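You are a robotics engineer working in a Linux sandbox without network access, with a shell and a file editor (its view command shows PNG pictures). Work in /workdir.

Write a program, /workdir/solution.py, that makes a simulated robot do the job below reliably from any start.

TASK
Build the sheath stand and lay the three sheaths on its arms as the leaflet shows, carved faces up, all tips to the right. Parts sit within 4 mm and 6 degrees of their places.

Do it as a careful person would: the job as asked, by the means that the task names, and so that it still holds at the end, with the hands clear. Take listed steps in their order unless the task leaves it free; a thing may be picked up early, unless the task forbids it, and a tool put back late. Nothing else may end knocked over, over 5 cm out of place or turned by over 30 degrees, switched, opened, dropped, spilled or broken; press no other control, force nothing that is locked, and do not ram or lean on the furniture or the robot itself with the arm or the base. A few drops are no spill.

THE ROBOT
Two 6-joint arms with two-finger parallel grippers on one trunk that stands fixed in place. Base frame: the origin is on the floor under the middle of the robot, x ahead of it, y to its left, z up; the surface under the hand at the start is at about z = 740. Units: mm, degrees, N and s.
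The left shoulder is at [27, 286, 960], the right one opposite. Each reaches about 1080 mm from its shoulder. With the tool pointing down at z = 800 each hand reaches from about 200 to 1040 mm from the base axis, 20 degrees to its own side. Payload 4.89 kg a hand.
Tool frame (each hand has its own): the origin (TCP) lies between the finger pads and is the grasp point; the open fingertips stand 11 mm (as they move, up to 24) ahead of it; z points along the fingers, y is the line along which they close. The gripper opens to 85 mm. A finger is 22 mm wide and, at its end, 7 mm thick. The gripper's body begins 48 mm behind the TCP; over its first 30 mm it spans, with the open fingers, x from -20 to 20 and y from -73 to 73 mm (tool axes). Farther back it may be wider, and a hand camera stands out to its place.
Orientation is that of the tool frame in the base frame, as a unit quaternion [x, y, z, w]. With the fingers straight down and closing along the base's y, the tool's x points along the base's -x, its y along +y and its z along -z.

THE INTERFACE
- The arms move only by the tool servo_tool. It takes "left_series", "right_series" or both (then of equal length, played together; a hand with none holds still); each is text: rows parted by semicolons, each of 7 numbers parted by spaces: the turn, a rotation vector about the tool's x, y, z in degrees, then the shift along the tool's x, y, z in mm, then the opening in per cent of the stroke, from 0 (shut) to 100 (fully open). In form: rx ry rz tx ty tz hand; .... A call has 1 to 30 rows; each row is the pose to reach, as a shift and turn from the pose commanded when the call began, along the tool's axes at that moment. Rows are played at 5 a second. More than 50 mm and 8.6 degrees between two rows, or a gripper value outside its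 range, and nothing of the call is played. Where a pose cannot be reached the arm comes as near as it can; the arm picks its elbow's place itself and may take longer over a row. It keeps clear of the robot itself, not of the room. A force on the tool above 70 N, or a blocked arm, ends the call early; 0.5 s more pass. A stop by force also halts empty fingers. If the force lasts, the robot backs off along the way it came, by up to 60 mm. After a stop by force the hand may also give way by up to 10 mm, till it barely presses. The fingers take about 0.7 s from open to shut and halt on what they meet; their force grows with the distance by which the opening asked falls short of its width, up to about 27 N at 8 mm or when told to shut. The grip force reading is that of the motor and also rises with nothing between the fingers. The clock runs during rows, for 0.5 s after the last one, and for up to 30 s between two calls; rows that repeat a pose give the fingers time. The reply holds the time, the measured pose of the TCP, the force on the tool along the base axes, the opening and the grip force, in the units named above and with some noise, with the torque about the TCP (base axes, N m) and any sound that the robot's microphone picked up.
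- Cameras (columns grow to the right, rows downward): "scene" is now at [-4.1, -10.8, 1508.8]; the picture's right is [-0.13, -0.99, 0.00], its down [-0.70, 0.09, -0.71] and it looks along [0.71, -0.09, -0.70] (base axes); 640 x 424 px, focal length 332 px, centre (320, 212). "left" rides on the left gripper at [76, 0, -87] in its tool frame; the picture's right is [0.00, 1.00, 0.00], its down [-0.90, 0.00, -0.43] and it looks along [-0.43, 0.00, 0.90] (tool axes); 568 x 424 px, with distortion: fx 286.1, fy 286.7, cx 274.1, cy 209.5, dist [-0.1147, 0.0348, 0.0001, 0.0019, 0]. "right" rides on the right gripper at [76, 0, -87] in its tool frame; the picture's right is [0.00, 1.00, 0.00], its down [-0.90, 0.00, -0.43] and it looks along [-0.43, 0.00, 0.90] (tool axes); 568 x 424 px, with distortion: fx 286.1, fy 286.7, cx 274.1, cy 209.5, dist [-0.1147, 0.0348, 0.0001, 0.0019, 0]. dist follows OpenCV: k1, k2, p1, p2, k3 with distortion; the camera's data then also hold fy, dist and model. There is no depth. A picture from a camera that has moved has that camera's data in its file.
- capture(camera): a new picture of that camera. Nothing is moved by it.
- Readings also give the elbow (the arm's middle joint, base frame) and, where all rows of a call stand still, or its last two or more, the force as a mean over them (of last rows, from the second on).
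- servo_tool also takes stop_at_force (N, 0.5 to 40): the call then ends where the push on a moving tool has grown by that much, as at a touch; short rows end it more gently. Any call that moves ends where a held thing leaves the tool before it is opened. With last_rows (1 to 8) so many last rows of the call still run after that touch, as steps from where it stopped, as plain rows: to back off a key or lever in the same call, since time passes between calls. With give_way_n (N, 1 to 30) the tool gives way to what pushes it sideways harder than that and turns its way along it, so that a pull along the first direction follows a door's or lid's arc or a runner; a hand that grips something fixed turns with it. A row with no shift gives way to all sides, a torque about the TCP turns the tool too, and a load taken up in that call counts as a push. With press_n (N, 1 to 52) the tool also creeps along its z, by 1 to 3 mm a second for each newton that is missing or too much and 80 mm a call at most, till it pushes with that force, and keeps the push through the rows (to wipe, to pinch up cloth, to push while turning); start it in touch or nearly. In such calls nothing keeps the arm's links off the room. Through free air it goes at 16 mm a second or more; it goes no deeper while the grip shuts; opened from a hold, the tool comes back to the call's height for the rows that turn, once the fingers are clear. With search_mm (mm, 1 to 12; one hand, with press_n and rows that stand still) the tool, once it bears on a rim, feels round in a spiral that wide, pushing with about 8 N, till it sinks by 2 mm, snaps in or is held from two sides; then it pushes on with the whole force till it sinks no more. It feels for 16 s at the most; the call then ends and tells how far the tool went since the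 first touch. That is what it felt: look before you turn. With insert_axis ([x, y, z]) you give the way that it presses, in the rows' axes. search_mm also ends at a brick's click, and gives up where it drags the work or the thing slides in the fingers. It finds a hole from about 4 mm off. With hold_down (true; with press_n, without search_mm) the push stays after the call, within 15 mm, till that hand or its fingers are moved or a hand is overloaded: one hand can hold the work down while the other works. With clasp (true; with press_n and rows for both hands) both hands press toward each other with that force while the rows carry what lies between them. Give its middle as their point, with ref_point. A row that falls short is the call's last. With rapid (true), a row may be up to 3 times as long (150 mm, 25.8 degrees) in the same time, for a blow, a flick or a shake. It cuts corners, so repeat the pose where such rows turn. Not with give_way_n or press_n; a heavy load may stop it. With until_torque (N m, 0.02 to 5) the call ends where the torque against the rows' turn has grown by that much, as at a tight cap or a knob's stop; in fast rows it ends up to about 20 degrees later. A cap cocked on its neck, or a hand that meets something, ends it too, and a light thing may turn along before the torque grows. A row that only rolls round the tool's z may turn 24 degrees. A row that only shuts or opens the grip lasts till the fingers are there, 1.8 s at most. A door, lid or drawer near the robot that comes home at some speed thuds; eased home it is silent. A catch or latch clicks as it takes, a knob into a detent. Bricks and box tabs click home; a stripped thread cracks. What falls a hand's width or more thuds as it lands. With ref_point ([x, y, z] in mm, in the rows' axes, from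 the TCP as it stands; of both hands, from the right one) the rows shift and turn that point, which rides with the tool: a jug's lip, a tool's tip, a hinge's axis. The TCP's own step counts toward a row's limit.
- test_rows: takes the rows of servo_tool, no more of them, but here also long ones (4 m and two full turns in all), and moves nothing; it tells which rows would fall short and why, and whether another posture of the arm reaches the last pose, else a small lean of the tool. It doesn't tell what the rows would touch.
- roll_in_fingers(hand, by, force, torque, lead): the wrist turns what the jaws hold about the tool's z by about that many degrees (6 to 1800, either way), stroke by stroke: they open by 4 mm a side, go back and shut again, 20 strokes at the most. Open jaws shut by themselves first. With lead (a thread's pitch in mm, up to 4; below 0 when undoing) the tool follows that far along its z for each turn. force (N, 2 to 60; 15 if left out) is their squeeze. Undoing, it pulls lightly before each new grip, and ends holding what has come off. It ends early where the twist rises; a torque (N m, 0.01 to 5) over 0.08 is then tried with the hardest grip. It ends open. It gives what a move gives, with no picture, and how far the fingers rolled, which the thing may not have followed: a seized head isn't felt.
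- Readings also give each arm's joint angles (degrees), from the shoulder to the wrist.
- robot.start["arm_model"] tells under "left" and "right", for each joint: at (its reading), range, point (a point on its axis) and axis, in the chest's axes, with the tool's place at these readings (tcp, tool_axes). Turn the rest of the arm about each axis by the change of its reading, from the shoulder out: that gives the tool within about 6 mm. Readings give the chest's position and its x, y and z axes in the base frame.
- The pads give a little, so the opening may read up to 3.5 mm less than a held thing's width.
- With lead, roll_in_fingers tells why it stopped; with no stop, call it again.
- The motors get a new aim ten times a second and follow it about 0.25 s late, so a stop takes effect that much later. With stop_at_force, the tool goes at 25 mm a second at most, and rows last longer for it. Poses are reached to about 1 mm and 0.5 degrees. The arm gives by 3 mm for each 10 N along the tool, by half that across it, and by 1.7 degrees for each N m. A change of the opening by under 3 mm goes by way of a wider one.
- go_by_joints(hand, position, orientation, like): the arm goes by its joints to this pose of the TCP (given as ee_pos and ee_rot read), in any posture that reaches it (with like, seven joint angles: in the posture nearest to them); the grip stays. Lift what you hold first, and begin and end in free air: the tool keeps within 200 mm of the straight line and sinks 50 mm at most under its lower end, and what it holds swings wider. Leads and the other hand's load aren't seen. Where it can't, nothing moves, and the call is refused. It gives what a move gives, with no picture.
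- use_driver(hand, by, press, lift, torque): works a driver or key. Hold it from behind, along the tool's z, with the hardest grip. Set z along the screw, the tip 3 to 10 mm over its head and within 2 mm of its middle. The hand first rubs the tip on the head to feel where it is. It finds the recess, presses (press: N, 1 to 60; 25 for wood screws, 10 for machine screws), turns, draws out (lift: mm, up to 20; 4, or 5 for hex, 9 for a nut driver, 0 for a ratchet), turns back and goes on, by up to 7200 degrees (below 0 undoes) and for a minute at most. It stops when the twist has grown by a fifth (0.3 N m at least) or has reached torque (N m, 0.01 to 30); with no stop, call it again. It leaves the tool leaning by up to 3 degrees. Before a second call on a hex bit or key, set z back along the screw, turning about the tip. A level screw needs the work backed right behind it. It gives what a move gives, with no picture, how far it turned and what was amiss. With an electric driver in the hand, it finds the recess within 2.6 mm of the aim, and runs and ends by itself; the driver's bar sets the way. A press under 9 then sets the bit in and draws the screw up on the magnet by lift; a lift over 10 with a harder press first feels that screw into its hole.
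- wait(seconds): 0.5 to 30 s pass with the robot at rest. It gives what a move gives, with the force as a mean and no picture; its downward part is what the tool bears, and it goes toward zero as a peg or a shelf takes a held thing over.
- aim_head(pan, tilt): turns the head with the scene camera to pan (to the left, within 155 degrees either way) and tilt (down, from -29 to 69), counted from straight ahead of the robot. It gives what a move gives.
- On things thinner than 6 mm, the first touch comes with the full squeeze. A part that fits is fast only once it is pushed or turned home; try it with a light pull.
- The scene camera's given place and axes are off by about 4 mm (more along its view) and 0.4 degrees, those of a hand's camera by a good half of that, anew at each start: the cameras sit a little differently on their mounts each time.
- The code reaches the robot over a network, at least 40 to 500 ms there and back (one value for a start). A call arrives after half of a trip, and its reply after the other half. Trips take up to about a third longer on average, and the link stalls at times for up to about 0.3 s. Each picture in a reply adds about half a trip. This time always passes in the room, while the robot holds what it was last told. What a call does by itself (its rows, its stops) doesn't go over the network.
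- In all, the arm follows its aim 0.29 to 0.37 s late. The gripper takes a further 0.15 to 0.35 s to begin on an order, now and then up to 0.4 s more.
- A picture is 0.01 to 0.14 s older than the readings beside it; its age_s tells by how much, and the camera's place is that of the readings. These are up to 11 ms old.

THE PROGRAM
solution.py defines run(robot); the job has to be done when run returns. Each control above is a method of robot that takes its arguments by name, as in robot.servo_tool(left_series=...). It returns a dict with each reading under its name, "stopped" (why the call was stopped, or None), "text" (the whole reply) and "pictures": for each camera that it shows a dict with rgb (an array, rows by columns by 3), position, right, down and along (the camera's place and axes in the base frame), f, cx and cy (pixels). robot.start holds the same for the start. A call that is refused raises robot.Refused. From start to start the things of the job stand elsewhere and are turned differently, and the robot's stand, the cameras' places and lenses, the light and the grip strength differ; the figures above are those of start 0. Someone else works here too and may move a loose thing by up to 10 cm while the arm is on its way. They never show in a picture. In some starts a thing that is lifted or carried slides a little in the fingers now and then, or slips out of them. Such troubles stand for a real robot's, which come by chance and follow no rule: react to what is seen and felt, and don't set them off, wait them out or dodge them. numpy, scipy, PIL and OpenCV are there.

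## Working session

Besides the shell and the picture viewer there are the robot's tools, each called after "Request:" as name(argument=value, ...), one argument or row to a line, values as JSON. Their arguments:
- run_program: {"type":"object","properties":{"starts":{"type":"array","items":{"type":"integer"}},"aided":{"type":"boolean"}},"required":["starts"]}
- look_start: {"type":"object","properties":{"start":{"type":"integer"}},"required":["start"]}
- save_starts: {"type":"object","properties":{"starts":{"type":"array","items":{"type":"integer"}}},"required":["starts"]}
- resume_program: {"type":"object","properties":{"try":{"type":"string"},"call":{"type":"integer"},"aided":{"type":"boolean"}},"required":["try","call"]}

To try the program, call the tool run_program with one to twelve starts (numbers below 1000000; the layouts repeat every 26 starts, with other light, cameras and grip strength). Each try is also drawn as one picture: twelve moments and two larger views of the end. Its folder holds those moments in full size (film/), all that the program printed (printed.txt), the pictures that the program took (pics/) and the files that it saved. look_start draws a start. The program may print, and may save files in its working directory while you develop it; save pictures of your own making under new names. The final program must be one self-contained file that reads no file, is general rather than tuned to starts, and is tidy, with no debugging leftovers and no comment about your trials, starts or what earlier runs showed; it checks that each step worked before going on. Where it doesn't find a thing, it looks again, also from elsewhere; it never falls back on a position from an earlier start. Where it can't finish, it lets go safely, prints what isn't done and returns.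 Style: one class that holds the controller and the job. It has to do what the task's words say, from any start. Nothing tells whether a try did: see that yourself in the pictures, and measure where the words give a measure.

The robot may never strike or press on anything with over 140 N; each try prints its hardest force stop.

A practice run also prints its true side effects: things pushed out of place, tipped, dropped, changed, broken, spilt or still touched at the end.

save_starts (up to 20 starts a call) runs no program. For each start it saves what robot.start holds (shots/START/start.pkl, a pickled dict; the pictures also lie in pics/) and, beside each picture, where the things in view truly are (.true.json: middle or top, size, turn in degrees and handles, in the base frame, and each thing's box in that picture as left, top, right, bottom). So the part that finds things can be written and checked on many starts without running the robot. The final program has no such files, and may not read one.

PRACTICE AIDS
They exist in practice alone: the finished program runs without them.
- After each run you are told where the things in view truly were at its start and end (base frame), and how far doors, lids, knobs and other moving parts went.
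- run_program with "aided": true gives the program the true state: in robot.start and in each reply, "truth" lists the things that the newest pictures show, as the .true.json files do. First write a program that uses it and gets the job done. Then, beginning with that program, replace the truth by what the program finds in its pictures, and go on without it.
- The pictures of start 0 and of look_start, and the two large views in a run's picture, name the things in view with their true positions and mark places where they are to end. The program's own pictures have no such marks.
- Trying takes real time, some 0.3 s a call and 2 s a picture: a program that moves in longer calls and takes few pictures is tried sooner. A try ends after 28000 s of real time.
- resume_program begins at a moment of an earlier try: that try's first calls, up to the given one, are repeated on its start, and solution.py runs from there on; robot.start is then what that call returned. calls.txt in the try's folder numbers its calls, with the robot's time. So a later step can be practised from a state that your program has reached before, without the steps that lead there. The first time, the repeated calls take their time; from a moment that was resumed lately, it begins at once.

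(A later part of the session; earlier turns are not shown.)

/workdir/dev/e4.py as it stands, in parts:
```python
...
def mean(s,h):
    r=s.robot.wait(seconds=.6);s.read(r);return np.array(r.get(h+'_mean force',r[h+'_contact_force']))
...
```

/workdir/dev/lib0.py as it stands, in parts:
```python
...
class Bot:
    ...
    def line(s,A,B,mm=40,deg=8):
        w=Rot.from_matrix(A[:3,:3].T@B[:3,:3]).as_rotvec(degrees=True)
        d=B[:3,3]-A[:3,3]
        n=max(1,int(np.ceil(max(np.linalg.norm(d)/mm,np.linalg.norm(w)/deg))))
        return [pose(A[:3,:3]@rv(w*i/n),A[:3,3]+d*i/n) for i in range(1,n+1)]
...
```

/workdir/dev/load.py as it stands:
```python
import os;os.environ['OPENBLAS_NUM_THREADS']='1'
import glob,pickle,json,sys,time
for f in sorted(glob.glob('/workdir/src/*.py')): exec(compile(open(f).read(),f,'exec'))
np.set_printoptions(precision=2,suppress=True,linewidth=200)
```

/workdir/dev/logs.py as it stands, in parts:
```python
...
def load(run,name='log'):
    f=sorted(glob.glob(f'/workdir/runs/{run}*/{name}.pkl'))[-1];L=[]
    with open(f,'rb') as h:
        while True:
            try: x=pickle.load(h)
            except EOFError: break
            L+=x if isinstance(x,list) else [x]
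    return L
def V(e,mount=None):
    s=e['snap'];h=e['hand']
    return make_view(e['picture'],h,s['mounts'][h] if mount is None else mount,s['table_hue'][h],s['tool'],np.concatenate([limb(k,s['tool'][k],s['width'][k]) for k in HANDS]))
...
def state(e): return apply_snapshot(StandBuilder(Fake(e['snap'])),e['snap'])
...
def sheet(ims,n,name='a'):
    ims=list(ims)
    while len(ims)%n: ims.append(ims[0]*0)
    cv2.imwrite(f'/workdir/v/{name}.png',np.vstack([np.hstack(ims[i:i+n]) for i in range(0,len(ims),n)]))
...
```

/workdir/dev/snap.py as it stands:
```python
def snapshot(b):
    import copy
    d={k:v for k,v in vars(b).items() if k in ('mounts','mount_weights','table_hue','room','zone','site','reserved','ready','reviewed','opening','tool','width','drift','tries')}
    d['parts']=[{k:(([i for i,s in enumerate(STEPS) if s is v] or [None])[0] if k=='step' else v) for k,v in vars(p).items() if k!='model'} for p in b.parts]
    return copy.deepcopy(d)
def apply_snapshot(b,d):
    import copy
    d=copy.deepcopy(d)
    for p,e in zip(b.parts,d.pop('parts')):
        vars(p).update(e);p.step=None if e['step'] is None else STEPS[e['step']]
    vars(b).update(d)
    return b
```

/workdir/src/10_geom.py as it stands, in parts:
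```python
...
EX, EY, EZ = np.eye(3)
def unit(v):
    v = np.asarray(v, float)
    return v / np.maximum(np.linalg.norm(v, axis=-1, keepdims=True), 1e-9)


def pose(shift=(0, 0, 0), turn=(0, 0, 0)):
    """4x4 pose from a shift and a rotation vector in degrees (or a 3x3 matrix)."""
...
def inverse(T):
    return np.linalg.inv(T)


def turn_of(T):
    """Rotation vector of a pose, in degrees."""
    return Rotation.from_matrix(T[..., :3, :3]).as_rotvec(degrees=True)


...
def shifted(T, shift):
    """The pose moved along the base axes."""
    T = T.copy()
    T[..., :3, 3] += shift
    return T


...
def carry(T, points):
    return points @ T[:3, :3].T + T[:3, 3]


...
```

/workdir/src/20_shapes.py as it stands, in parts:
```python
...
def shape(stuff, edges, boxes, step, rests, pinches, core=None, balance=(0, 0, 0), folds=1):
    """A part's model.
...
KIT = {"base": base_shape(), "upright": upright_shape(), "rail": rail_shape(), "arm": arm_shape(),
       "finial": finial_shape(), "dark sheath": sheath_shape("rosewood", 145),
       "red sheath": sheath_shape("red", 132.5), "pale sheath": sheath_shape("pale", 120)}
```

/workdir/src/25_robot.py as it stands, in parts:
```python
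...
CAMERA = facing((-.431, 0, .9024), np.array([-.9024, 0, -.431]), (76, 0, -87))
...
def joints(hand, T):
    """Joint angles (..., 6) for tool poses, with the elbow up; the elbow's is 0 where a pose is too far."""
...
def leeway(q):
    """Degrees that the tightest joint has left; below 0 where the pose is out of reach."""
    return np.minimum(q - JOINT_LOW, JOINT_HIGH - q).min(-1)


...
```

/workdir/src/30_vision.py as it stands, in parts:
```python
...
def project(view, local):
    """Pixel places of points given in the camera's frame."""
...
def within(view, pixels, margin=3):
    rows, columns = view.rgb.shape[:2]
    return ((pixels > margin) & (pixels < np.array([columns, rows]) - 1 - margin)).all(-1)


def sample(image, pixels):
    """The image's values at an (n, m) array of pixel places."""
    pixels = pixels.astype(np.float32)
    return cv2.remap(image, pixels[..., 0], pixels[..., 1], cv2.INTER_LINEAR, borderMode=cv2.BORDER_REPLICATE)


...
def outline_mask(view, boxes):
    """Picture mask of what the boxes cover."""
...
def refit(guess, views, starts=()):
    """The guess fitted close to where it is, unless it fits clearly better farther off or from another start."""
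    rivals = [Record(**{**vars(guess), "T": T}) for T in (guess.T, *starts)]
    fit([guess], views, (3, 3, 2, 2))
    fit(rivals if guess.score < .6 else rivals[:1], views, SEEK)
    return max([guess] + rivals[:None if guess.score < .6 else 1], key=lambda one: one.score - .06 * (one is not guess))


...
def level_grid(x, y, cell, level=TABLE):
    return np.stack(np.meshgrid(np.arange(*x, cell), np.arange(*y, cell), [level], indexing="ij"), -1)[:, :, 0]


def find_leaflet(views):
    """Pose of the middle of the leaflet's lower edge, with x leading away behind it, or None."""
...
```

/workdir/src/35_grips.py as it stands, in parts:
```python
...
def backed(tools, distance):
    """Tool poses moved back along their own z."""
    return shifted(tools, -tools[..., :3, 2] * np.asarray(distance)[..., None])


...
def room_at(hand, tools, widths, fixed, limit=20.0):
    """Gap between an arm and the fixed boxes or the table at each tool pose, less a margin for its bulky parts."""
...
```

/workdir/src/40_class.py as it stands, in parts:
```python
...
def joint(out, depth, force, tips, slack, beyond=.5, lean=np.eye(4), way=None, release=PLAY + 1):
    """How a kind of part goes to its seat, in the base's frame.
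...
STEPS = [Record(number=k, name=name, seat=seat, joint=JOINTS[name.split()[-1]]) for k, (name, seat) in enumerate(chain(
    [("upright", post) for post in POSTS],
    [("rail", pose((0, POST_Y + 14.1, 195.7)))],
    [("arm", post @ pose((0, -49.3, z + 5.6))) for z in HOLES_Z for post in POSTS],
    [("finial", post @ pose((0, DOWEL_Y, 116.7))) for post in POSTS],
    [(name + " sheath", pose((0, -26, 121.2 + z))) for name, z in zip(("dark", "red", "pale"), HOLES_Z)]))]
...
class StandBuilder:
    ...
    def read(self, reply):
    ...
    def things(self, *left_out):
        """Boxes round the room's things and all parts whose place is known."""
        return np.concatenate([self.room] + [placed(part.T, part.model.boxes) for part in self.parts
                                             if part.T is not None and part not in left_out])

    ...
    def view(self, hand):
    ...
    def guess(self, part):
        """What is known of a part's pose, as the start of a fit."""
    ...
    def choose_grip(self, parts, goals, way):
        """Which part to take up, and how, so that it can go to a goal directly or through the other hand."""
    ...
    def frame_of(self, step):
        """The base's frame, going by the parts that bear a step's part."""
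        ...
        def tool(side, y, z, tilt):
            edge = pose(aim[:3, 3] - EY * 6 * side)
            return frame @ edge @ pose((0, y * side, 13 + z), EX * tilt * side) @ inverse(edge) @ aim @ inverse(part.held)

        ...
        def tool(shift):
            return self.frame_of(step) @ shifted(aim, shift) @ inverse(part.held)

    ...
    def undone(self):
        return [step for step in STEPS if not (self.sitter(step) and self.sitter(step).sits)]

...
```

View /workdir/v/a.png

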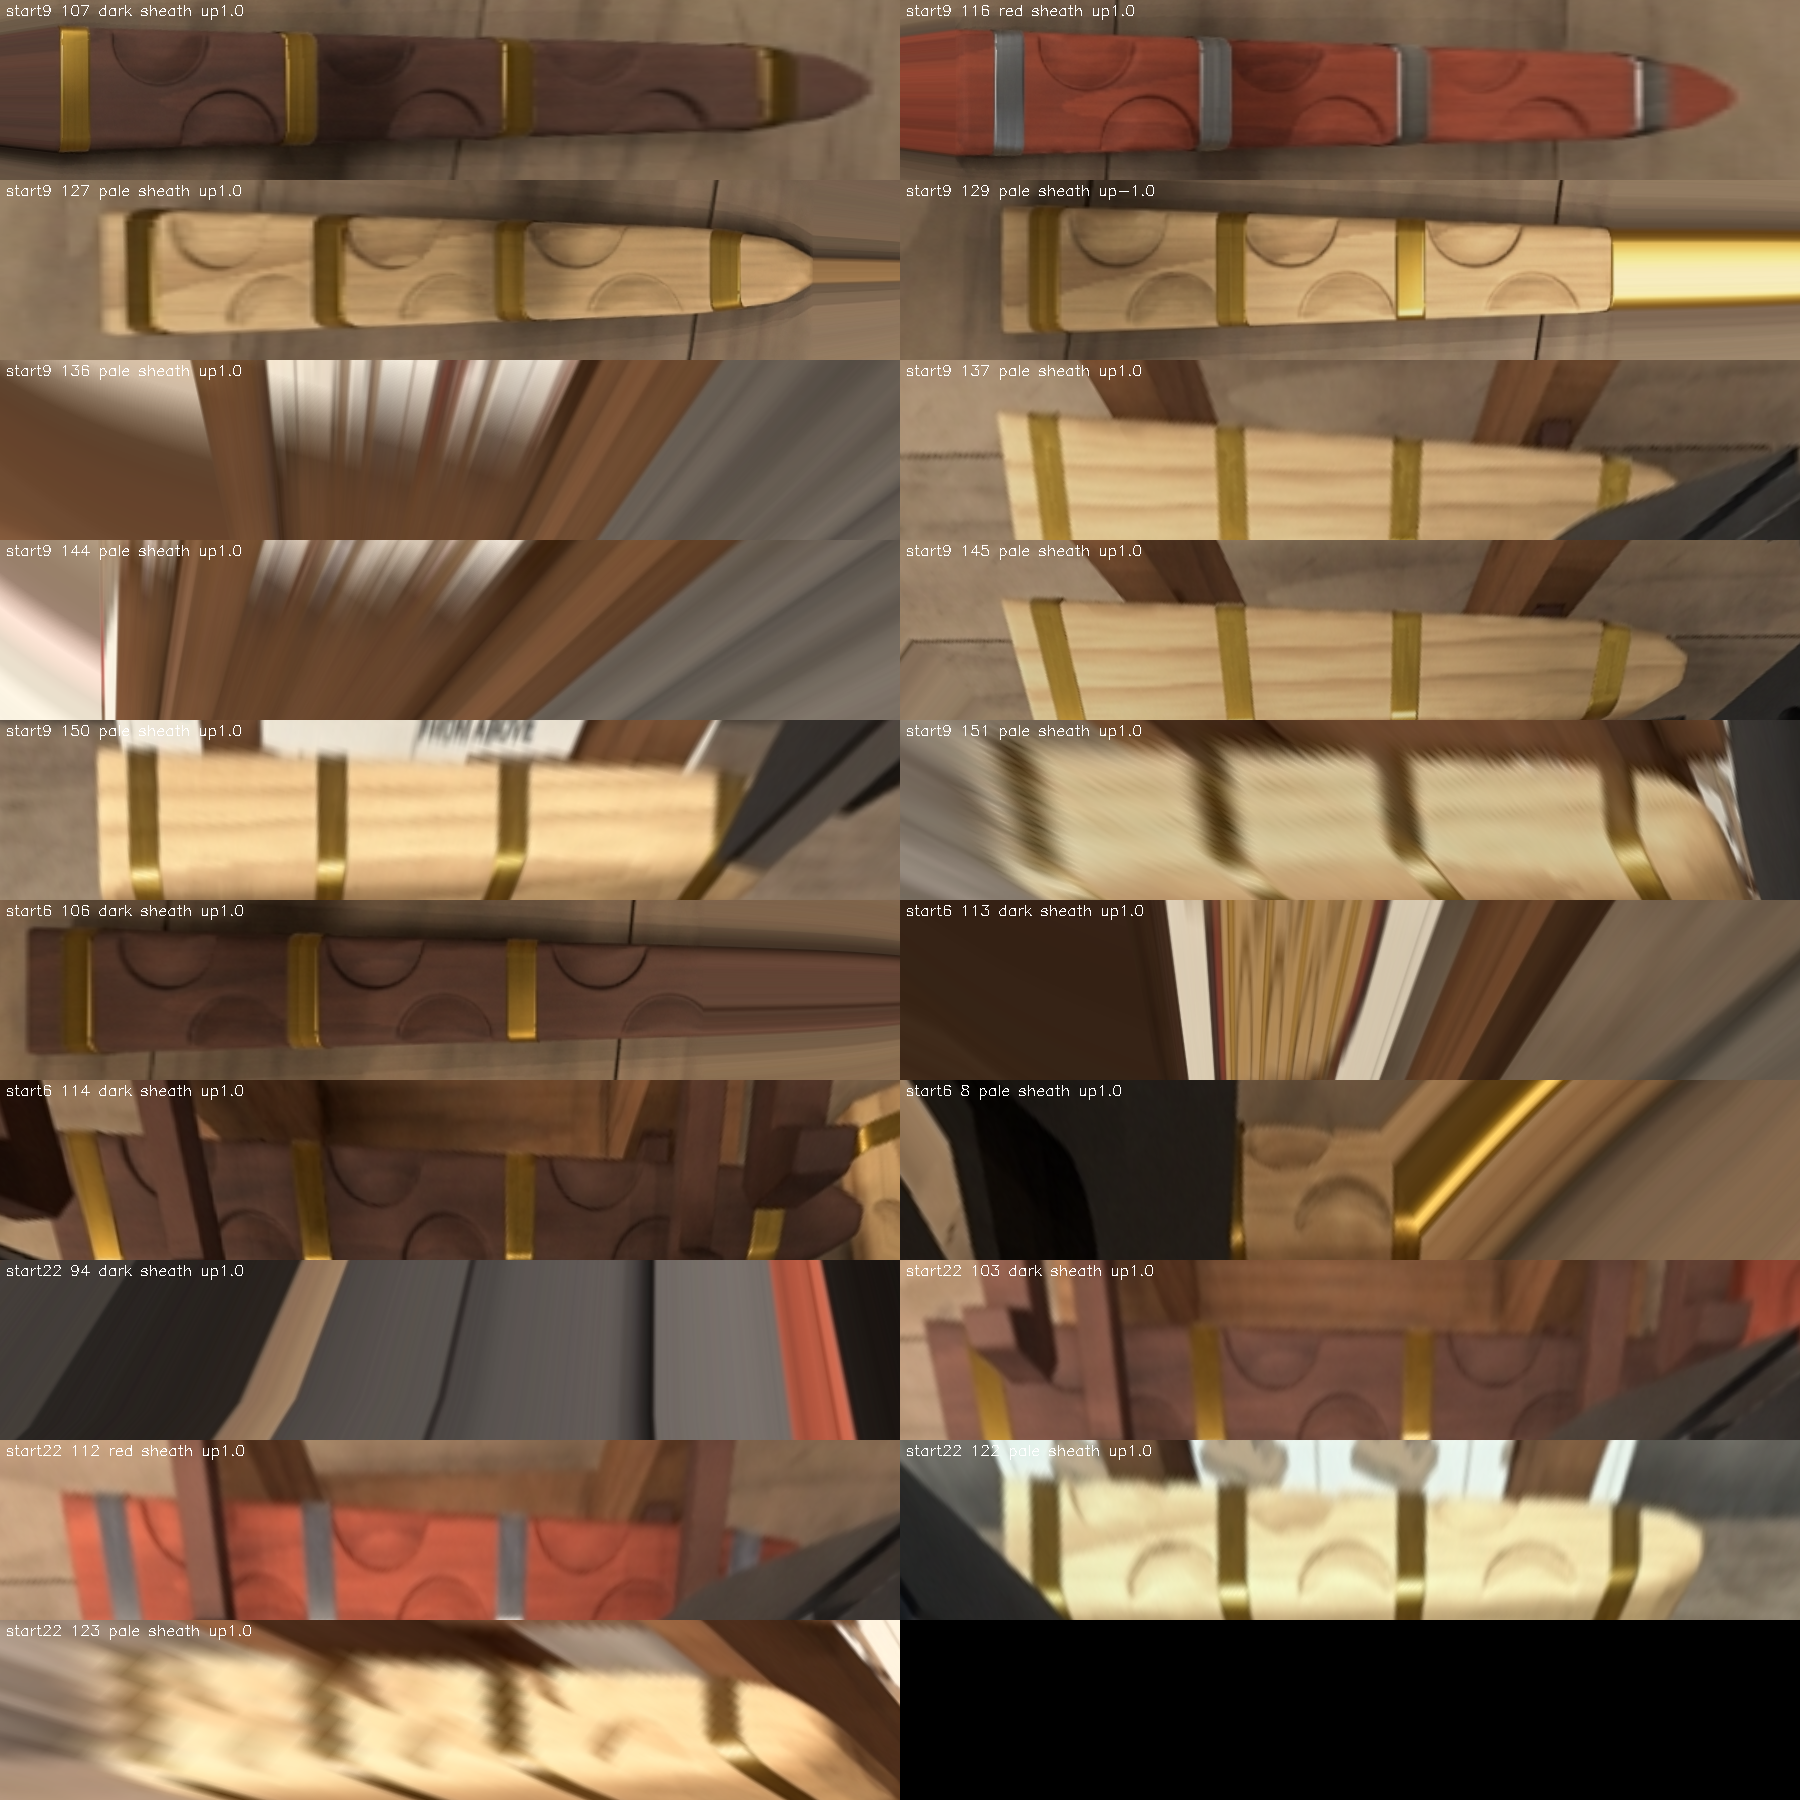

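```bash
cd /workdir && cat > t.py <<'E'
exec(open('/workdir/dev/logs.py').read())
BANDS=(.069,.33,.582,.881)
def carving(view, model, T, screens):
    half=model.half[0]
    grid = level_grid((-half, .7*half), (-12, 12.1), .5, 9.7)
    x,y=grid[...,0],grid[...,1]
    pixels = project(view, carry(inverse(view.T) @ T, grid))
    grey = np.log(sample(view.rgb, pixels).sum(2) + 30.)
    marks = np.abs(cv2.Sobel(cv2.GaussianBlur(grey, (0, 0), 1.6), -1, 0, 2))
    blind = cv2.dilate(outline_mask(view, np.concatenate([screens, view.body])), np.ones((9, 9), np.uint8))
    wood = within(view, pixels, 6) & (sample(blind, pixels) == 0) & (x>-half+20)&(np.min([np.abs(x - half * (2 * b - 1)) for b in BANDS], 0) > 10)
    off = np.min([np.abs(np.hypot(x - half * s, y - 16.5 * side) - 15.2) for s, side in zip((-.64, -.5, -.17, 0, .345, .5), (1, -1) * 3)], 0)
    on,away=wood&(off<1.5)&(np.abs(y)>3),wood&(off>3.5)
    if on.sum()<200: return None
    return marks[on].mean()/marks[away].mean(),on.sum(),marks[on].mean(),marks[away].mean()
for run in ('016_start9','016_start6','016_start0','016_start22'):
    L=load(run)
    for k,e in enumerate(L):
        b=state(e);v=None
        for p in b.parts:
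            if 'sheath' not in p.name or p.T is None: continue
            eye=(e['snap']['tool'][e['hand']]@CAMERA)[:3,3];loc=carry(inverse(p.T),eye)
            if np.linalg.norm(loc)>290 or abs(unit(loc)[2])<.5: continue
            t=[t for t in e['truth'] if p.name.split()[0] in t['name']]
            if not t or np.linalg.norm(p.T[:3,3]-t[0]['centre'])>6: continue
            v=v or V(e)
            g=refit(b.guess(p),[v]);T=b.tool[p.hand]@g.T if p.hand else g.T
            up=np.sign(loc[2]);true=up*np.sign(T[2,2])*(1 if t[0]['tilt']<90 else -1)
            r=carving(v,p.model,T@pose(turn=EX*180*(up<0)),b.things(p))
            if r: print(run,k,p.name,p.hand,'carved' if true>0 else 'PLAIN',f'd {np.linalg.norm(loc):.0f} cos {abs(unit(loc)[2]):.2f} score {g.score:.2f}',np.array(r)*[1,1,100,100])
E
python3 t.py
```

```text
016_start9 9 red sheath None carved d 289 cos 0.52 score 0.70 [  3.54 623.     1.7    0.48]
016_start9 21 red sheath None carved d 220 cos 0.71 score 0.71 [  6.65 768.     1.94   0.29]
016_start9 58 red sheath None carved d 281 cos 0.51 score 0.78 [  5.46 993.     1.59   0.29]
016_start9 60 red sheath None carved d 261 cos 0.54 score 0.76 [  7.38 756.     2.13   0.29]
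016_start9 107 dark sheath None carved d 197 cos 0.65 score 0.62 [   3.61 1642.      1.92    0.53]
016_start9 107 pale sheath None carved d 209 cos 0.62 score 0.61 [  12.9  1036.      4.39    0.34]
016_start9 111 dark sheath left carved d 181 cos 0.90 score 0.71 [  4.   474.     2.74   0.69]
016_start9 116 red sheath None carved d 197 cos 0.65 score 0.77 [   3.65 1473.      1.66    0.45]
016_start9 116 pale sheath None carved d 218 cos 0.59 score 0.68 [  7.61 868.     2.28   0.3 ]
016_start9 119 dark sheath None carved d 194 cos 0.60 score 0.72 [  3.35 420.     1.51   0.45]
016_start9 120 red sheath left carved d 238 cos 0.88 score 0.75 [  5.5  284.     2.94   0.53]
016_start9 126 red sheath None carved d 200 cos 0.58 score 0.76 [  8.58 268.     6.4    0.75]
016_start9 127 pale sheath None carved d 192 cos 0.69 score 0.72 [   6.36 1324.      2.18    0.34]
016_start9 129 pale sheath None carved d 176 cos 0.99 score 0.71 [  13.13 1324.      3.93    0.3 ]
016_start9 132 red sheath None carved d 202 cos 0.58 score 0.85 [  5.3  410.     2.36   0.45]
016_start9 133 pale sheath left PLAIN d 241 cos 0.88 score 0.71 [  0.86 227.     0.13   0.15]
016_start9 134 red sheath None carved d 136 cos 0.67 score 0.83 [  5.03 382.     3.19   0.63]
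016_start9 135 pale sheath left PLAIN d 285 cos 0.74 score 0.73 [  1.97 206.     0.4    0.2 ]
016_start9 136 red sheath None carved d 190 cos 0.59 score 0.81 [  4.33 396.     2.72   0.63]
016_start9 138 pale sheath None PLAIN d 201 cos 0.80 score 0.70 [  1.1  266.     0.16   0.15]
016_start9 141 pale sheath left PLAIN d 174 cos 0.77 score 0.67 [  1.21 304.     0.27   0.22]
016_start9 143 pale sheath left PLAIN d 176 cos 0.74 score 0.70 [  1.22 323.     0.24   0.2 ]
016_start9 144 red sheath None carved d 204 cos 0.52 score 0.68 [  2.94 288.     2.01   0.68]
016_start9 146 red sheath None carved d 282 cos 0.64 score 0.79 [  2.28 764.     1.41   0.62]
016_start9 150 red sheath None carved d 279 cos 0.64 score 0.79 [  1.98 763.     1.29   0.65]
016_start6 8 red sheath None carved d 253 cos 0.64 score 0.80 [  2.53 480.     1.63   0.64]
016_start6 9 pale sheath None carved d 252 cos 0.59 score 0.63 [  6.92 252.     1.31   0.19]
016_start6 10 pale sheath None carved d 258 cos 0.62 score 0.63 [  6.56 248.     1.43   0.22]
016_start6 11 red sheath None carved d 185 cos 0.88 score 0.74 [   7.02 1473.      2.96    0.42]
016_start6 11 pale sheath None carved d 214 cos 0.76 score 0.68 [  4.9  866.     2.51   0.51]
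016_start6 12 red sheath right carved d 134 cos 0.76 score 0.70 [   3.96 1047.      3.18    0.8 ]
016_start6 13 dark sheath None carved d 263 cos 0.61 score 0.50 [  7.95 432.     2.45   0.31]
016_start6 13 red sheath None carved d 184 cos 0.87 score 0.74 [   7.61 1473.      3.07    0.4 ]
016_start6 55 pale sheath None carved d 246 cos 0.57 score 0.65 [  4.93 825.     1.84   0.37]
016_start6 57 pale sheath None carved d 233 cos 0.61 score 0.65 [  4.9  653.     1.76   0.36]
016_start6 59 pale sheath None carved d 278 cos 0.72 score 0.69 [   5.02 1017.      1.93    0.39]
016_start6 69 pale sheath None carved d 275 cos 0.72 score 0.70 [  4.23 966.     1.62   0.38]
016_start6 71 pale sheath None carved d 271 cos 0.74 score 0.68 [  4.54 949.     1.8    0.4 ]
016_start6 73 pale sheath None carved d 268 cos 0.73 score 0.70 [  4.98 902.     1.86   0.37]
016_start6 75 pale sheath None carved d 264 cos 0.75 score 0.69 [  4.28 825.     1.88   0.44]
016_start6 106 dark sheath None carved d 171 cos 0.95 score 0.57 [   8.71 1527.      3.85    0.44]
016_start6 106 red sheath None carved d 191 cos 0.85 score 0.74 [  9.36 541.     3.07   0.33]
016_start6 106 pale sheath None carved d 207 cos 0.78 score 0.62 [  15.39 1183.      4.97    0.32]
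016_start6 108 dark sheath right carved d 115 cos 0.89 score 0.59 [  11.63 1071.      6.12    0.53]
016_start6 110 dark sheath left carved d 182 cos 0.91 score 0.56 [  4.58 547.     2.94   0.64]
016_start0 8 red sheath None carved d 200 cos 0.81 score 0.81 [   6.23 1332.      2.59    0.42]
016_start0 9 red sheath None carved d 262 cos 0.57 score 0.77 [ 14.93 811.     4.24   0.28]
016_start0 9 pale sheath None carved d 216 cos 0.69 score 0.52 [ 14.74 535.     2.71   0.18]
016_start0 10 red sheath None carved d 270 cos 0.59 score 0.77 [ 14.89 916.     3.69   0.25]
016_start0 10 pale sheath None carved d 227 cos 0.70 score 0.50 [ 13.35 534.     2.42   0.18]
016_start0 12 red sheath None carved d 210 cos 0.82 score 0.78 [  5.28 560.     2.09   0.4 ]
016_start0 65 red sheath None carved d 213 cos 0.66 score 0.71 [  4.61 932.     1.67   0.36]
016_start0 67 red sheath None carved d 192 cos 0.66 score 0.72 [  4.37 576.     1.65   0.38]
016_start0 69 red sheath None carved d 239 cos 0.75 score 0.74 [  5.3  937.     1.86   0.35]
016_start0 69 pale sheath None carved d 287 cos 0.63 score 0.50 [  3.62 425.     1.17   0.32]
016_start0 79 red sheath None carved d 250 cos 0.79 score 0.71 [   5.03 1049.      1.99    0.4 ]
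016_start0 81 red sheath None carved d 241 cos 0.82 score 0.73 [  3.95 864.     1.94   0.49]
016_start0 84 dark sheath None carved d 272 cos 0.64 score 0.73 [  6.22 208.     2.     0.32]
016_start0 84 red sheath None carved d 256 cos 0.68 score 0.74 [ 16.98 976.     4.26   0.25]
016_start0 84 pale sheath None carved d 212 cos 0.82 score 0.48 [ 20.49 535.     2.94   0.14]
016_start0 131 dark sheath None carved d 172 cos 0.95 score 0.51 [   9.51 1637.      4.17    0.44]
016_start0 133 dark sheath right carved d 116 cos 0.88 score 0.60 [ 27.03 434.     9.1    0.34]
016_start0 133 red sheath None carved d 201 cos 0.93 score 0.85 [ 10.51 296.     2.81   0.27]
016_start0 140 dark sheath None carved d 202 cos 0.55 score 0.61 [  5.29 299.     1.63   0.31]
016_start0 142 red sheath None carved d 174 cos 0.99 score 0.79 [  10.36 1473.      3.6     0.35]
016_start0 142 pale sheath None carved d 192 cos 0.89 score 0.70 [ 13.46 913.     2.88   0.21]
016_start0 144 red sheath right carved d 121 cos 0.96 score 0.74 [ 26.53 467.     6.54   0.25]
016_start0 145 dark sheath None carved d 202 cos 0.58 score 0.71 [  2.68 363.     1.4    0.52]
016_start0 146 red sheath left carved d 182 cos 0.91 score 0.74 [  5.88 477.     2.54   0.43]
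016_start0 151 red sheath None carved d 200 cos 0.53 score 0.79 [  2.93 272.     1.3    0.44]
016_start0 153 red sheath None carved d 200 cos 0.52 score 0.79 [  3.8  303.     1.41   0.37]
016_start0 169 pale sheath None carved d 176 cos 0.99 score 0.62 [  13.39 1324.      3.59    0.27]
016_start0 171 pale sheath right carved d 119 cos 0.96 score 0.56 [ 20.1  499.     4.22   0.21]
016_start0 173 pale sheath left carved d 183 cos 0.91 score 0.61 [  4.85 253.     2.     0.41]
016_start0 174 red sheath None carved d 137 cos 0.68 score 0.82 [  5.82 333.     3.21   0.55]
016_start0 175 pale sheath left carved d 224 cos 0.73 score 0.70 [  6.91 371.     2.24   0.32]
016_start0 178 red sheath None carved d 277 cos 0.66 score 0.80 [  3.83 216.     1.98   0.52]
016_start22 9 red sheath None carved d 167 cos 0.54 score 0.71 [  5.81 993.     1.58   0.27]
016_start22 48 red sheath None carved d 244 cos 0.58 score 0.83 [   4.94 1433.      1.3     0.26]
016_start22 48 pale sheath None carved d 269 cos 0.52 score 0.44 [  4.91 280.     1.06   0.22]
016_start22 50 red sheath None carved d 221 cos 0.63 score 0.79 [   5.72 1096.      1.6     0.28]
016_start22 52 red sheath None carved d 269 cos 0.72 score 0.79 [   4.48 1473.      1.54    0.34]
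016_start22 53 red sheath None carved d 212 cos 0.63 score 0.73 [  4.47 459.     2.06   0.46]
016_start22 53 pale sheath None carved d 253 cos 0.53 score 0.49 [  7.56 534.     2.17   0.29]
016_start22 62 red sheath None carved d 279 cos 0.71 score 0.81 [   4.15 1473.      1.34    0.32]
016_start22 64 red sheath None carved d 261 cos 0.75 score 0.79 [   5.41 1344.      1.84    0.34]
016_start22 95 dark sheath None carved d 188 cos 0.80 score 0.60 [   6.3  1642.      2.23    0.35]
016_start22 95 red sheath None carved d 240 cos 0.63 score 0.66 [ 17.09 365.     4.25   0.25]
016_start22 95 pale sheath None carved d 183 cos 0.82 score 0.63 [  9.8  518.     3.52   0.36]
016_start22 97 dark sheath right carved d 134 cos 0.66 score 0.59 [ 19.37 578.     5.57   0.29]
016_start22 97 red sheath None carved d 257 cos 0.86 score 0.85 [  5.46 576.     2.41   0.44]
016_start22 99 dark sheath left carved d 241 cos 0.87 score 0.67 [  3.04 204.     1.92   0.63]
016_start22 104 red sheath None carved d 200 cos 0.74 score 0.77 [   5.01 1473.      1.87    0.37]
016_start22 104 pale sheath None carved d 173 cos 0.86 score 0.66 [   7.14 1180.      2.31    0.32]
016_start22 106 red sheath right carved d 155 cos 0.58 score 0.76 [   2.89 1045.      2.28    0.79]
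016_start22 107 dark sheath None carved d 202 cos 0.59 score 0.68 [  2.95 394.     1.12   0.38]
016_start22 108 red sheath left carved d 242 cos 0.87 score 0.82 [  5.75 201.     2.4    0.42]
016_start22 111 dark sheath None carved d 191 cos 0.58 score 0.61 [  2.73 274.     2.11   0.77]
016_start22 113 pale sheath None carved d 177 cos 0.99 score 0.70 [  12.59 1324.      3.13    0.25]
016_start22 115 pale sheath right carved d 119 cos 0.95 score 0.51 [ 22.56 494.     4.26   0.19]
016_start22 117 pale sheath left carved d 185 cos 0.90 score 0.53 [  4.97 351.     2.11   0.43]
016_start22 118 red sheath None carved d 137 cos 0.66 score 0.81 [  5.64 367.     3.56   0.63]
016_start22 119 pale sheath left carved d 226 cos 0.73 score 0.70 [  7.87 378.     2.68   0.34]
016_start22 122 red sheath None carved d 283 cos 0.63 score 0.74 [  4.73 319.     1.96   0.41]
```

```bash
cd /workdir && cat > t.py <<'E'
exec(open('/workdir/dev/logs.py').read())
ims=[]
for run in ('016_start9','016_start6','016_start0','016_start22'):
    L=load(run);b=state(L[10]);views=[V(e,b.mounts[e['hand']]) for e in L[:8]]
    lf=find_leaflet(views);print(run,lf[:3,3],turn_of(lf),b.zone,state(L[8]).base.T[:3,3])
    grid=level_grid((450,1300),(-900,900),2.)
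    tot=np.zeros(grid.shape);w=np.zeros(grid.shape[:2])
    for v in views:
        blind = cv2.dilate(outline_mask(v, v.body), np.ones((3, 3), np.uint8))
        local = carry(inverse(v.T), grid);px=project(v,local)
        k=(within(v,px)&(local[...,2]>30)&(sample(blind,px)==0))*((v.T[2,3]-740)/np.linalg.norm(local,axis=-1))**10
        tot+=k[...,None]*sample(v.rgb,px);w+=k
    im=(tot/(w[...,None]+1e-9)).astype('u1')[::-1,::-1,::-1].copy()
    def P(p): return (int((900-p[1])/2),int((1300-p[0])/2))
    for a,c in (((0,-600),(0,600)),((-550,-600),(-550,600)),((0,600),(-550,600)),((0,-600),(-550,-600))):
        cv2.line(im,P(carry(lf,np.r_[a,0.])),P(carry(lf,np.r_[c,0.])),(0,255,0),1)
    ims.append(im)
sheet(ims,2)
E
python3 t.py
```

```text
016_start9 [1069.    0.  740.] [0.  0.  0.5] (array([ 616.68, -480.  ]), array([1040.51,  480.  ])) [918.78  -7.53 754.  ]
016_start6 [1123.   96.  740.] [ 0.   0.  -0.5] (array([ 620., -480.]), array([1119.94,  608.09])) [1005.58  105.86  754.  ]
016_start0 [1078.  -75.  740.] [ 0.   0.  -0.5] (array([ 598.52, -711.03]), array([1039.1,  480. ])) [907.34 -78.08 754.  ]
016_start22 [1076.5    0.   740. ] [0.  0.  0.5] (array([ 602.17, -480.  ]), array([1088.65,  507.48])) [894.46  -0.82 754.  ]
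```

View /workdir/v/a.png

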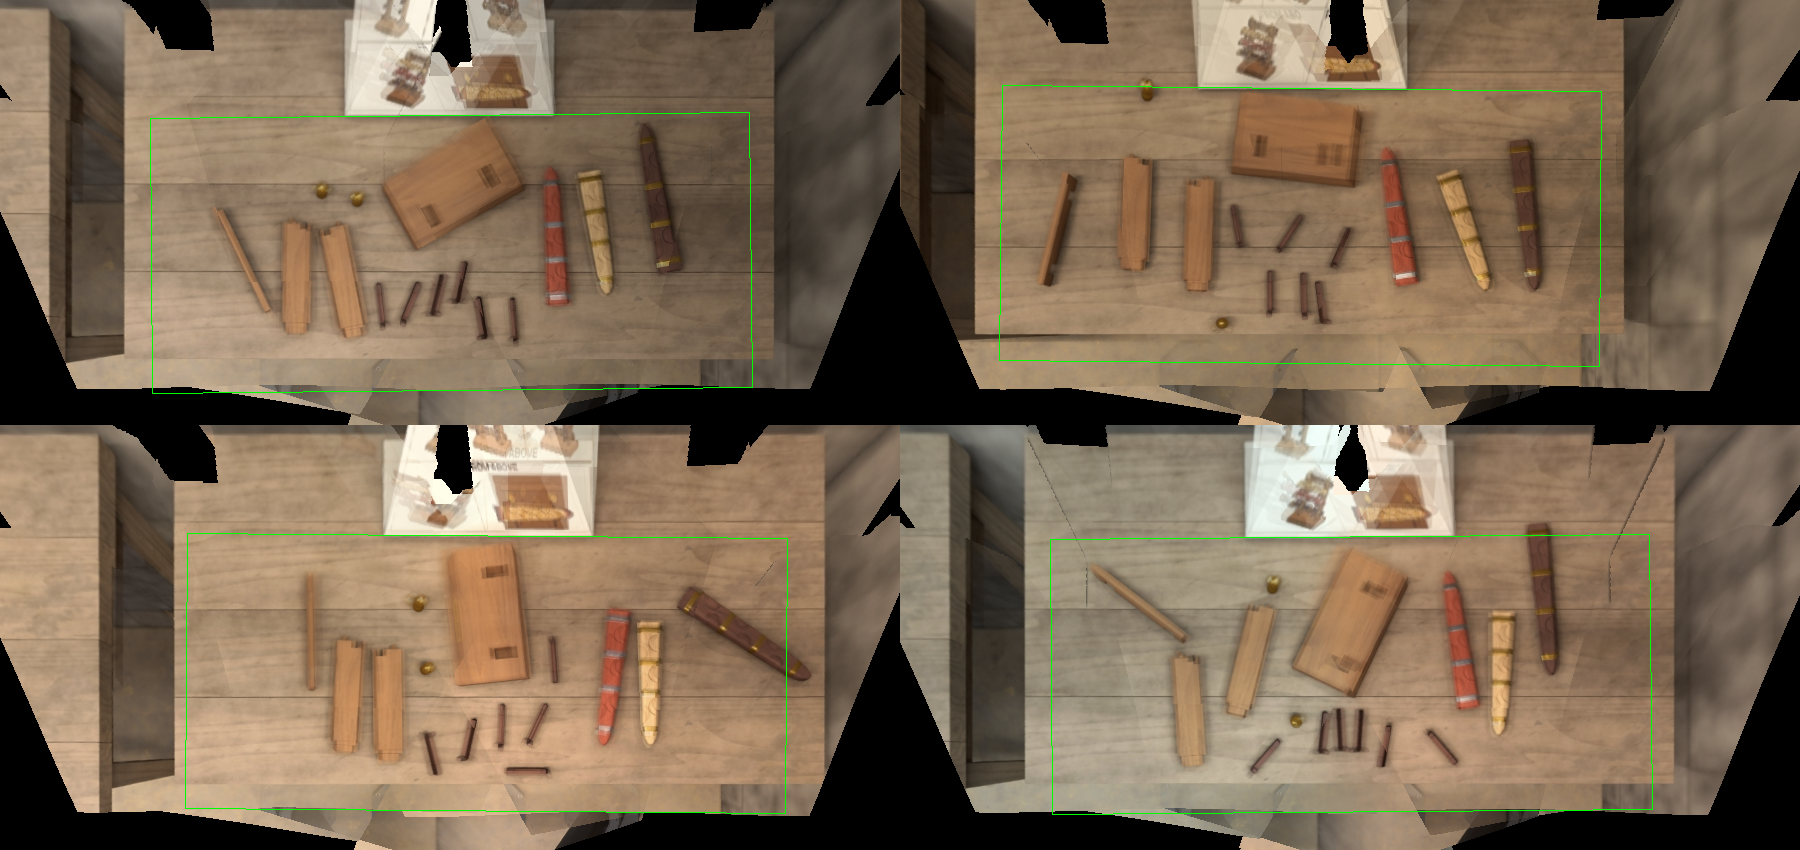

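```bash
cd /workdir && cat > t.py <<'E'
exec(open('/workdir/dev/logs.py').read())
for run in ('016_start22','016_start6'):
  L=load(run);last={}
  print(run)
  base=None
  for k,e in enumerate(L):
    for t in e['truth']:
        if t['name']=='stand base':
            B=(tuple(t['centre']),t['yaw'])
            if base!=B: print(k,e['t'],'base',B)
            base=B
    if base is None: continue
    for t in e['truth']:
        if t['name']=='stand base': continue
        p=carry(inverse(pose(base[0],EZ*base[1])),np.array(t['centre'],float))
        for st in STEPS:
            if st.name.split()[0] in t['name'] and np.linalg.norm(p-st.seat[:3,3])<7:
                d=(tuple(t['centre']),t['yaw'],t['tilt'])
                if last.get(st.number)!=d and run.endswith('22') and st.number in(0,3,5,7): print('   ',k,e['t'],st.number,st.name,d,p-st.seat[:3,3])
                last[st.number]=d
E
python3 t.py;  sed -n '/MOUNT arm/,/MOUNT finial/p' runs/016_start22/printed.txt | cut -c1-150 | grep -v truth-mine | head -42
```

```text
016_start22
0 3.8 base ((894.0, -1.0, 754.0), 155.0)
9 82.8 base ((889.0, -21.0, 754.0), -91.0)
    13 117.8 0 upright ((917.0, 54.0, 861.0), -91.0, 0) [-0.48 -1.31  0.  ]
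    35 315.0 0 upright ((917.0, 54.0, 861.0), -90.0, 0) [-0.48 -1.31  0.  ]
    42 360.1 0 upright ((918.0, 54.0, 861.0), -91.0, 0) [-0.49 -0.31  0.  ]
    42 360.1 3 arm ((867.0, 54.0, 820.0), -90.0, 1) [ 0.4  -2.01  0.4 ]
    44 364.0 0 upright ((918.0, 54.0, 861.0), -90.0, 0) [-0.49 -0.31  0.  ]
    44 364.0 3 arm ((867.0, 54.0, 818.0), -90.0, 2) [ 0.4  -2.01 -1.6 ]
    49 396.0 0 upright ((918.0, 53.0, 861.0), -91.0, 0) [ 0.51 -0.3   0.  ]
    56 445.8 0 upright ((917.0, 53.0, 861.0), -90.0, 0) [ 0.52 -1.3   0.  ]
    56 445.8 3 arm ((866.0, 54.0, 818.0), -90.0, 2) [ 0.41 -3.01 -1.6 ]
    56 445.8 5 arm ((867.0, 53.0, 874.0), -90.0, 1) [ 1.4  -1.99 -0.6 ]
    58 452.4 0 upright ((917.0, 54.0, 861.0), -90.0, 0) [-0.48 -1.31  0.  ]
    58 452.4 5 arm ((866.0, 53.0, 873.0), -90.0, 2) [ 1.41 -2.99 -1.6 ]
    70 534.5 0 upright ((919.0, 53.0, 861.0), -91.0, 1) [0.49 0.7  0.  ]
    70 534.5 3 arm ((867.0, 54.0, 819.0), -90.0, 1) [ 0.4  -2.01 -0.6 ]
    70 534.5 7 arm ((868.0, 53.0, 930.0), -90.0, 0) [ 1.38 -0.99  0.4 ]
    70 534.5 5 arm ((868.0, 54.0, 874.0), -90.0, 1) [ 0.38 -1.01 -0.6 ]
    72 538.6 0 upright ((917.0, 54.0, 861.0), -91.0, 0) [-0.48 -1.31  0.  ]
    72 538.6 3 arm ((866.0, 54.0, 818.0), -90.0, 2) [ 0.41 -3.01 -1.6 ]
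    72 538.6 7 arm ((868.0, 54.0, 928.0), -90.0, 2) [ 0.38 -1.01 -1.6 ]
    72 538.6 5 arm ((866.0, 54.0, 873.0), -90.0, 2) [ 0.41 -3.01 -1.6 ]
    84 601.0 7 arm ((868.0, 53.0, 928.0), -90.0, 2) [ 1.38 -0.99 -1.6 ]
    86 606.4 7 arm ((868.0, 54.0, 928.0), -90.0, 2) [ 0.38 -1.01 -1.6 ]
    100 713.4 3 arm ((866.0, 54.0, 818.0), -90.0, 3) [ 0.41 -3.01 -1.6 ]
    102 718.4 3 arm ((866.0, 54.0, 818.0), -91.0, 3) [ 0.41 -3.01 -1.6 ]
    109 790.3 5 arm ((866.0, 54.0, 873.0), -91.0, 3) [ 0.41 -3.01 -1.6 ]
    110 790.3 5 arm ((866.0, 54.0, 873.0), -91.0, 2) [ 0.41 -3.01 -1.6 ]
    111 794.7 5 arm ((866.0, 54.0, 873.0), -91.0, 3) [ 0.41 -3.01 -1.6 ]
    120 872.9 7 arm ((867.0, 54.0, 928.0), -90.0, 2) [ 0.4  -2.01 -1.6 ]
016_start6
0 4.1 base ((1006.0, 106.0, 754.0), 84.0)
15 146.5 base ((890.0, -41.0, 754.0), -30.0)
20 200.6 base ((891.0, 1.0, 754.0), -89.0)
115 977.8 base ((884.0, 16.0, 754.0), -93.0)
MOUNT arm [-75.  -21.3  65.6] [320s c139 v39 cpu107]
  close left arm [326s c141 v40 cpu109] grip [  0.   -28.16  16.83] [ 0.    0.34 -0.94] [-1.  0.  0.] 0.72/1.0 0.74/1.0
     width 9.9 want 10 F [-0.2, 0.2, -0.2]
     hold 0.67 moved [ 0.14  0.44 -6.38] [-10.36   0.02   0.19]
   align [342s c150 v42 cpu114] 0.70/0.9 0.87/0.8 part [ -1.82 -35.69  -3.11] [-10.42  -0.18  -0.15]
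     push 24.1 went 6.2 STOP F [1.3, 0.1, -1.4]
     push 23.9 went 23.5  F [-0.4, 0.3, -0.6]
     hold 0.61 moved [ 0.07 -0.2  -0.36] [-0.46  0.    0.05]
   align [360s c161 v44 cpu115] 0.65/0.8 0.87/0.7 part [-0.72 -0.7  -0.8 ] [-0.3  -0.35  0.16]
   inspect [364s c165 v46 cpu116] 0.73/0.8
      arm True [-0.65 -1.03 -1.1 ] [1.3  0.48 0.96]
MOUNT arm [ 75.  -21.3  65.6] [364s c165 v46 cpu116]
  close right arm [372s c168 v47 cpu118] grip [  0.   -18.17  16.84] [ 0.    0.34 -0.94] [-1.  0.  0.] 0.81/1.0 0.74/1.0 0.69/1.0 0.82/0.7 0.77/1.0 0.
     width 9.9 want 10 F [0.1, 0.4, 0.5]
     hold 0.53 moved [ 0.   -0.54  0.35] [ 0.02 -0.01 -0.02]
   align [388s c176 v49 cpu123] 0.56/0.8 0.63/0.6 part [ -1.12 -33.01   0.61] [-0.29 -0.21 -0.13]
     push 24.6 went 23.9  F [-0.3, 1.2, -0.6]
     hold 0.50 moved [ 0.01  0.22 -0.21] [ 0.34 -0.01 -0.04]
   align [396s c180 v51 cpu126] 0.50/0.5 0.73/0.5 part [-0.12  0.34 -0.35] [ 0.39  0.22 -0.83]
   inspect [402s c184 v53 cpu127] 0.66/0.8 0.54/0.8 0.20/0.8 0.56/0.8 0.56/0.7 0.67/0.8
      arm True [0.5  0.4  0.12] [ 1.83 -1.63 -0.33]
MOUNT arm [-75.  -21.3 120.6] [402s c184 v53 cpu127]
  close left arm [411s c187 v54 cpu129] grip [  0.   -18.17  16.84] [ 0.    0.34 -0.94] [-1.  0.  0.] 0.74/1.0 0.69/1.0 0.73/0.4 0.51/0.5
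     width 10.1 want 10 F [0.1, 0.0, 0.3]
     hold 0.61 moved [-0.03  1.27 -0.06] [ 0.16 -0.02 -0.05]
   align [430s c195 v56 cpu132] 0.62/0.8 0.83/0.7 part [  1.96 -37.12  -0.99] [-0.24 -0.35  0.  ]
     push 25.3 went 20.7 STOP F [-0.3, 0.7, -1.3]
     push 24.4 went 22.3 STOP F [0.7, -0.2, 0.8]
     hold 0.59 moved [0.03 0.22 0.13] [-0.13 -0.01  0.01]
   align [446s c204 v58 cpu135] 0.60/0.5 0.84/0.6 part [ 0.06 -0.93 -0.57] [-0.15  0.12  0.03]
   inspect [452s c208 v60 cpu137] 0.64/0.8 0.22/0.8 0.51/0.8 0.64/0.8 0.54/0.7 0.67/0.8
      arm True [-0.48 -1.32 -0.32] [ 1.8  -0.14  0.94]
MOUNT arm [ 75.  -21.3 120.6] [452s c208 v60 cpu137]
  close right arm [459s c210 v61 cpu138] grip [  0.   -18.17  16.84] [ 0.    0.34 -0.94] [-1.  0.  0.] 0.76/1.0 0.73/1.0 0.66/1.0 0.62/0.4
     width 10.0 want 10 F [-0.6, -1.0, 1.3]
     hold 0.53 moved [-0.04  0.34 -0.02] [ 0.31 -0.01 -0.04]
   align [479s c219 v63 cpu143] 0.56/0.7 0.63/0.7 part [  1.14 -34.57   0.82] [ 0.39 -0.03  0.14]
     push 24.3 went 18.7 STOP F [0.0, -0.3, 1.2]
     push 24.4 went 25.4  F [-0.9, 0.2, -0.1]
     hold 0.62 moved [-0.01  0.09  0.37] [-0.8   0.    0.03]
   align [498s c230 v65 cpu143] 0.63/0.5 0.79/0.4 part [-0.56  1.83  0.63] [-0.7  -0.51 -0.7 ]
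   inspect [502s c234 v67 cpu144] 0.68/0.8 0.55/0.8 0.31/0.8 0.56/0.8 0.54/0.7 0.57/0.8
```

```bash
cd /workdir && cat > t2.py <<'E'
exec(open('/workdir/dev/logs.py').read());exec(open('/workdir/dev/mock.py').read())
run='016_start0'
M=load(run,'marks');L=load(run)
for c0,c1 in ((350,358),(399,408)):
    m=[m for m in M if m['call']==c0][-1];b=state(m);step=b.undone()[0]
    way=step.joint.way@b.base.T[:3,:3].T;goals=b.frame_of(step)@step.seat@KIT['finial'].twins
    loose=[p for p in b.parts if p.name=='finial' and p.step is None]
    part,hand,grip,w=b.choose_grip(loose,goals,way);print(hand,grip[:3,3],grip[:3,2],part.T[:3,3])
    m=[m for m in M if m['call']==c1][-1];b=state(m);p=[p for p in b.parts if p.hand][0]
    print('held',inverse(p.held)[:3,3],inverse(p.held)[:3,2],p.width)
    for g,ww in ((grip,w),(inverse(p.held),p.width)):
        tools=goals@g;fixed=b.things(p)
        print(np.min([leeway(joints(hand,e)) for e in (tools,backed(tools,60),shifted(tools,way[-1]))],0).round(1))
        print(np.min([room_at(hand,backed(shifted(tools,s),bk),np.full(12,ww+ex),fixed) for s,bk,ex in [(0,x,12) for x in (0,20,40,60)]+[(s,0,0) for s in (0,*way)]],0).round(1))
E
python3 t2.py
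```

```text
right [ 3.89 -6.74 13.48] [-0.25  0.43 -0.87] [807.91  47.53 754.5 ]
held [ 4.03 -6.98 12.21] [-0.25  0.44 -0.86] 21.3
[ 30.2  21.  -17.  -17.  -17.  -17.  -17.  -17.  -17.  -17.    3.   25.7]
[  2.1   2.1 -99.  -99.  -99.  -99.  -99.  -99.  -99.  -99.    2.1   2.1]
[ 30.6  21.5 -17.  -17.  -17.  -17.  -17.  -17.  -17.  -17.    3.8  26.2]
[  0.8   0.8 -99.  -99.  -99.  -99.  -99.  -99.  -99.  -99.    0.8   0.8]
right [-5.3  -9.18 12.63] [ 0.32  0.56 -0.77] [933.11  61.35 754.5 ]
held [-5.   -8.66 11.2 ] [ 0.32  0.56 -0.77] 21.8
[ 26.2  48.   54.7  40.9  12.4 -17.  -17.  -17.  -17.  -17.  -17.    8.5]
[  2.1   2.1   2.1   2.1   1.9 -99.  -99.  -99.  -99.  -99.  -99.    2.1]
[ 26.2  48.   54.7  40.9  12.6 -17.  -17.  -17.  -17.  -17.  -17.    8.8]
[  0.7   1.    0.7   0.7   0.7 -99.  -99.  -99.  -99.  -99.  -99.    0.7]
```

```bash
cd /workdir && cat > t.py <<'E'
exec(open('/workdir/dev/logs.py').read())
for run in ('016_start9','016_start0'):
  L=load(run);seen=set()
  for k,e in enumerate(L):
    for t in e['truth']:
        if 'finial' in t['name'] and t['centre'][2]<800:
            d=(tuple(t['centre']),t['tilt'])
            if d not in seen: print(run,k,e['t'],d,[p['T'][:3,3] for p in e['snap']['parts'] if p['name']=='finial' and p['T'] is not None])
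            seen.add(d)
# inspect scores of mounted parts in all pairs of views
import collections
for run in ('016_start9','016_start0','016_start22'):
  L=load(run);out=collections.defaultdict(list)
  for k in range(len(L)-1):
    if L[k]['hand']=='left' and L[k+1]['hand']=='right' and L[k+1]['call']==L[k]['call']+1 and not any(p['hand'] for p in L[k]['snap']['parts']) and k>10:
        b=state(L[k]);vs=[V(L[k]),V(L[k+1])];ps=[p for p in b.parts if p.step]
        for p in ps:
            g=refit(b.guess(p),vs)
            if g.sight>.4: out[p.name].append(g.score)
  print(run,{n:(len(s),np.sort(s)[:4]) for n,s in out.items()})
E
python3 t.py
```

```text
016_start9 0 4.3 ((895.0, 184.0, 755.0), 0) []
016_start9 0 4.3 ((911.0, 255.0, 755.0), 0) []
016_start9 19 163.8 ((768.0, 470.0, 755.0), 0) [array([766.68, 470.  , 754.5 ]), array([911.99, 255.1 , 754.5 ])]
016_start0 0 3.7 ((935.0, 63.0, 755.0), 0) []
016_start0 0 3.7 ((809.0, 48.0, 755.0), 0) []
016_start0 100 694.8 ((702.0, 16.0, 755.0), 0) [array([935.65,  62.29, 754.5 ]), array([698.52,  13.97, 754.5 ])]
016_start0 116 788.5 ((852.0, 141.0, 755.0), 0) [array([848.52, 138.97, 754.5 ]), array([925.5 , -44.01, 977.8 ])]
016_start0 123 814.5 ((871.0, 92.0, 755.0), 0) [array([851.81, 141.23, 754.5 ]), array([924.49, -43.41, 977.06])]
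016_start9 {'upright': (22, array([0.65, 0.65, 0.68, 0.69])), 'rail': (11, array([0.7 , 0.72, 0.77, 0.77])), 'arm': (61, array([0.22, 0.37, 0.4 , 0.44])), 'finial': (19, array([0.53, 0.54, 0.54, 0.55])), 'dark sheath': (7, array([0.15, 0.57, 0.58, 0.58])), 'red sheath': (7, array([0.16, 0.63, 0.63, 0.68])), 'pale sheath': (6, array([0.17, 0.23, 0.52, 0.62]))}
016_start0 {'upright': (30, array([0.67, 0.68, 0.69, 0.7 ])), 'rail': (16, array([0.7 , 0.77, 0.77, 0.78])), 'arm': (99, array([0.43, 0.47, 0.47, 0.48])), 'finial': (22, array([0.47, 0.48, 0.48, 0.51])), 'dark sheath': (12, array([0.12, 0.47, 0.53, 0.53])), 'red sheath': (10, array([0.17, 0.17, 0.64, 0.69])), 'pale sheath': (2, array([0.16, 0.62]))}
016_start22 {'upright': (21, array([0.64, 0.67, 0.68, 0.7 ])), 'rail': (6, array([0.66, 0.7 , 0.73, 0.77])), 'arm': (47, array([0.39, 0.44, 0.44, 0.46])), 'finial': (10, array([0.49, 0.56, 0.59, 0.59])), 'dark sheath': (4, array([0.17, 0.5 , 0.55, 0.6 ])), 'red sheath': (3, array([0.14, 0.6 , 0.65])), 'pale sheath': (2, array([0.15, 0.6 ]))}
```

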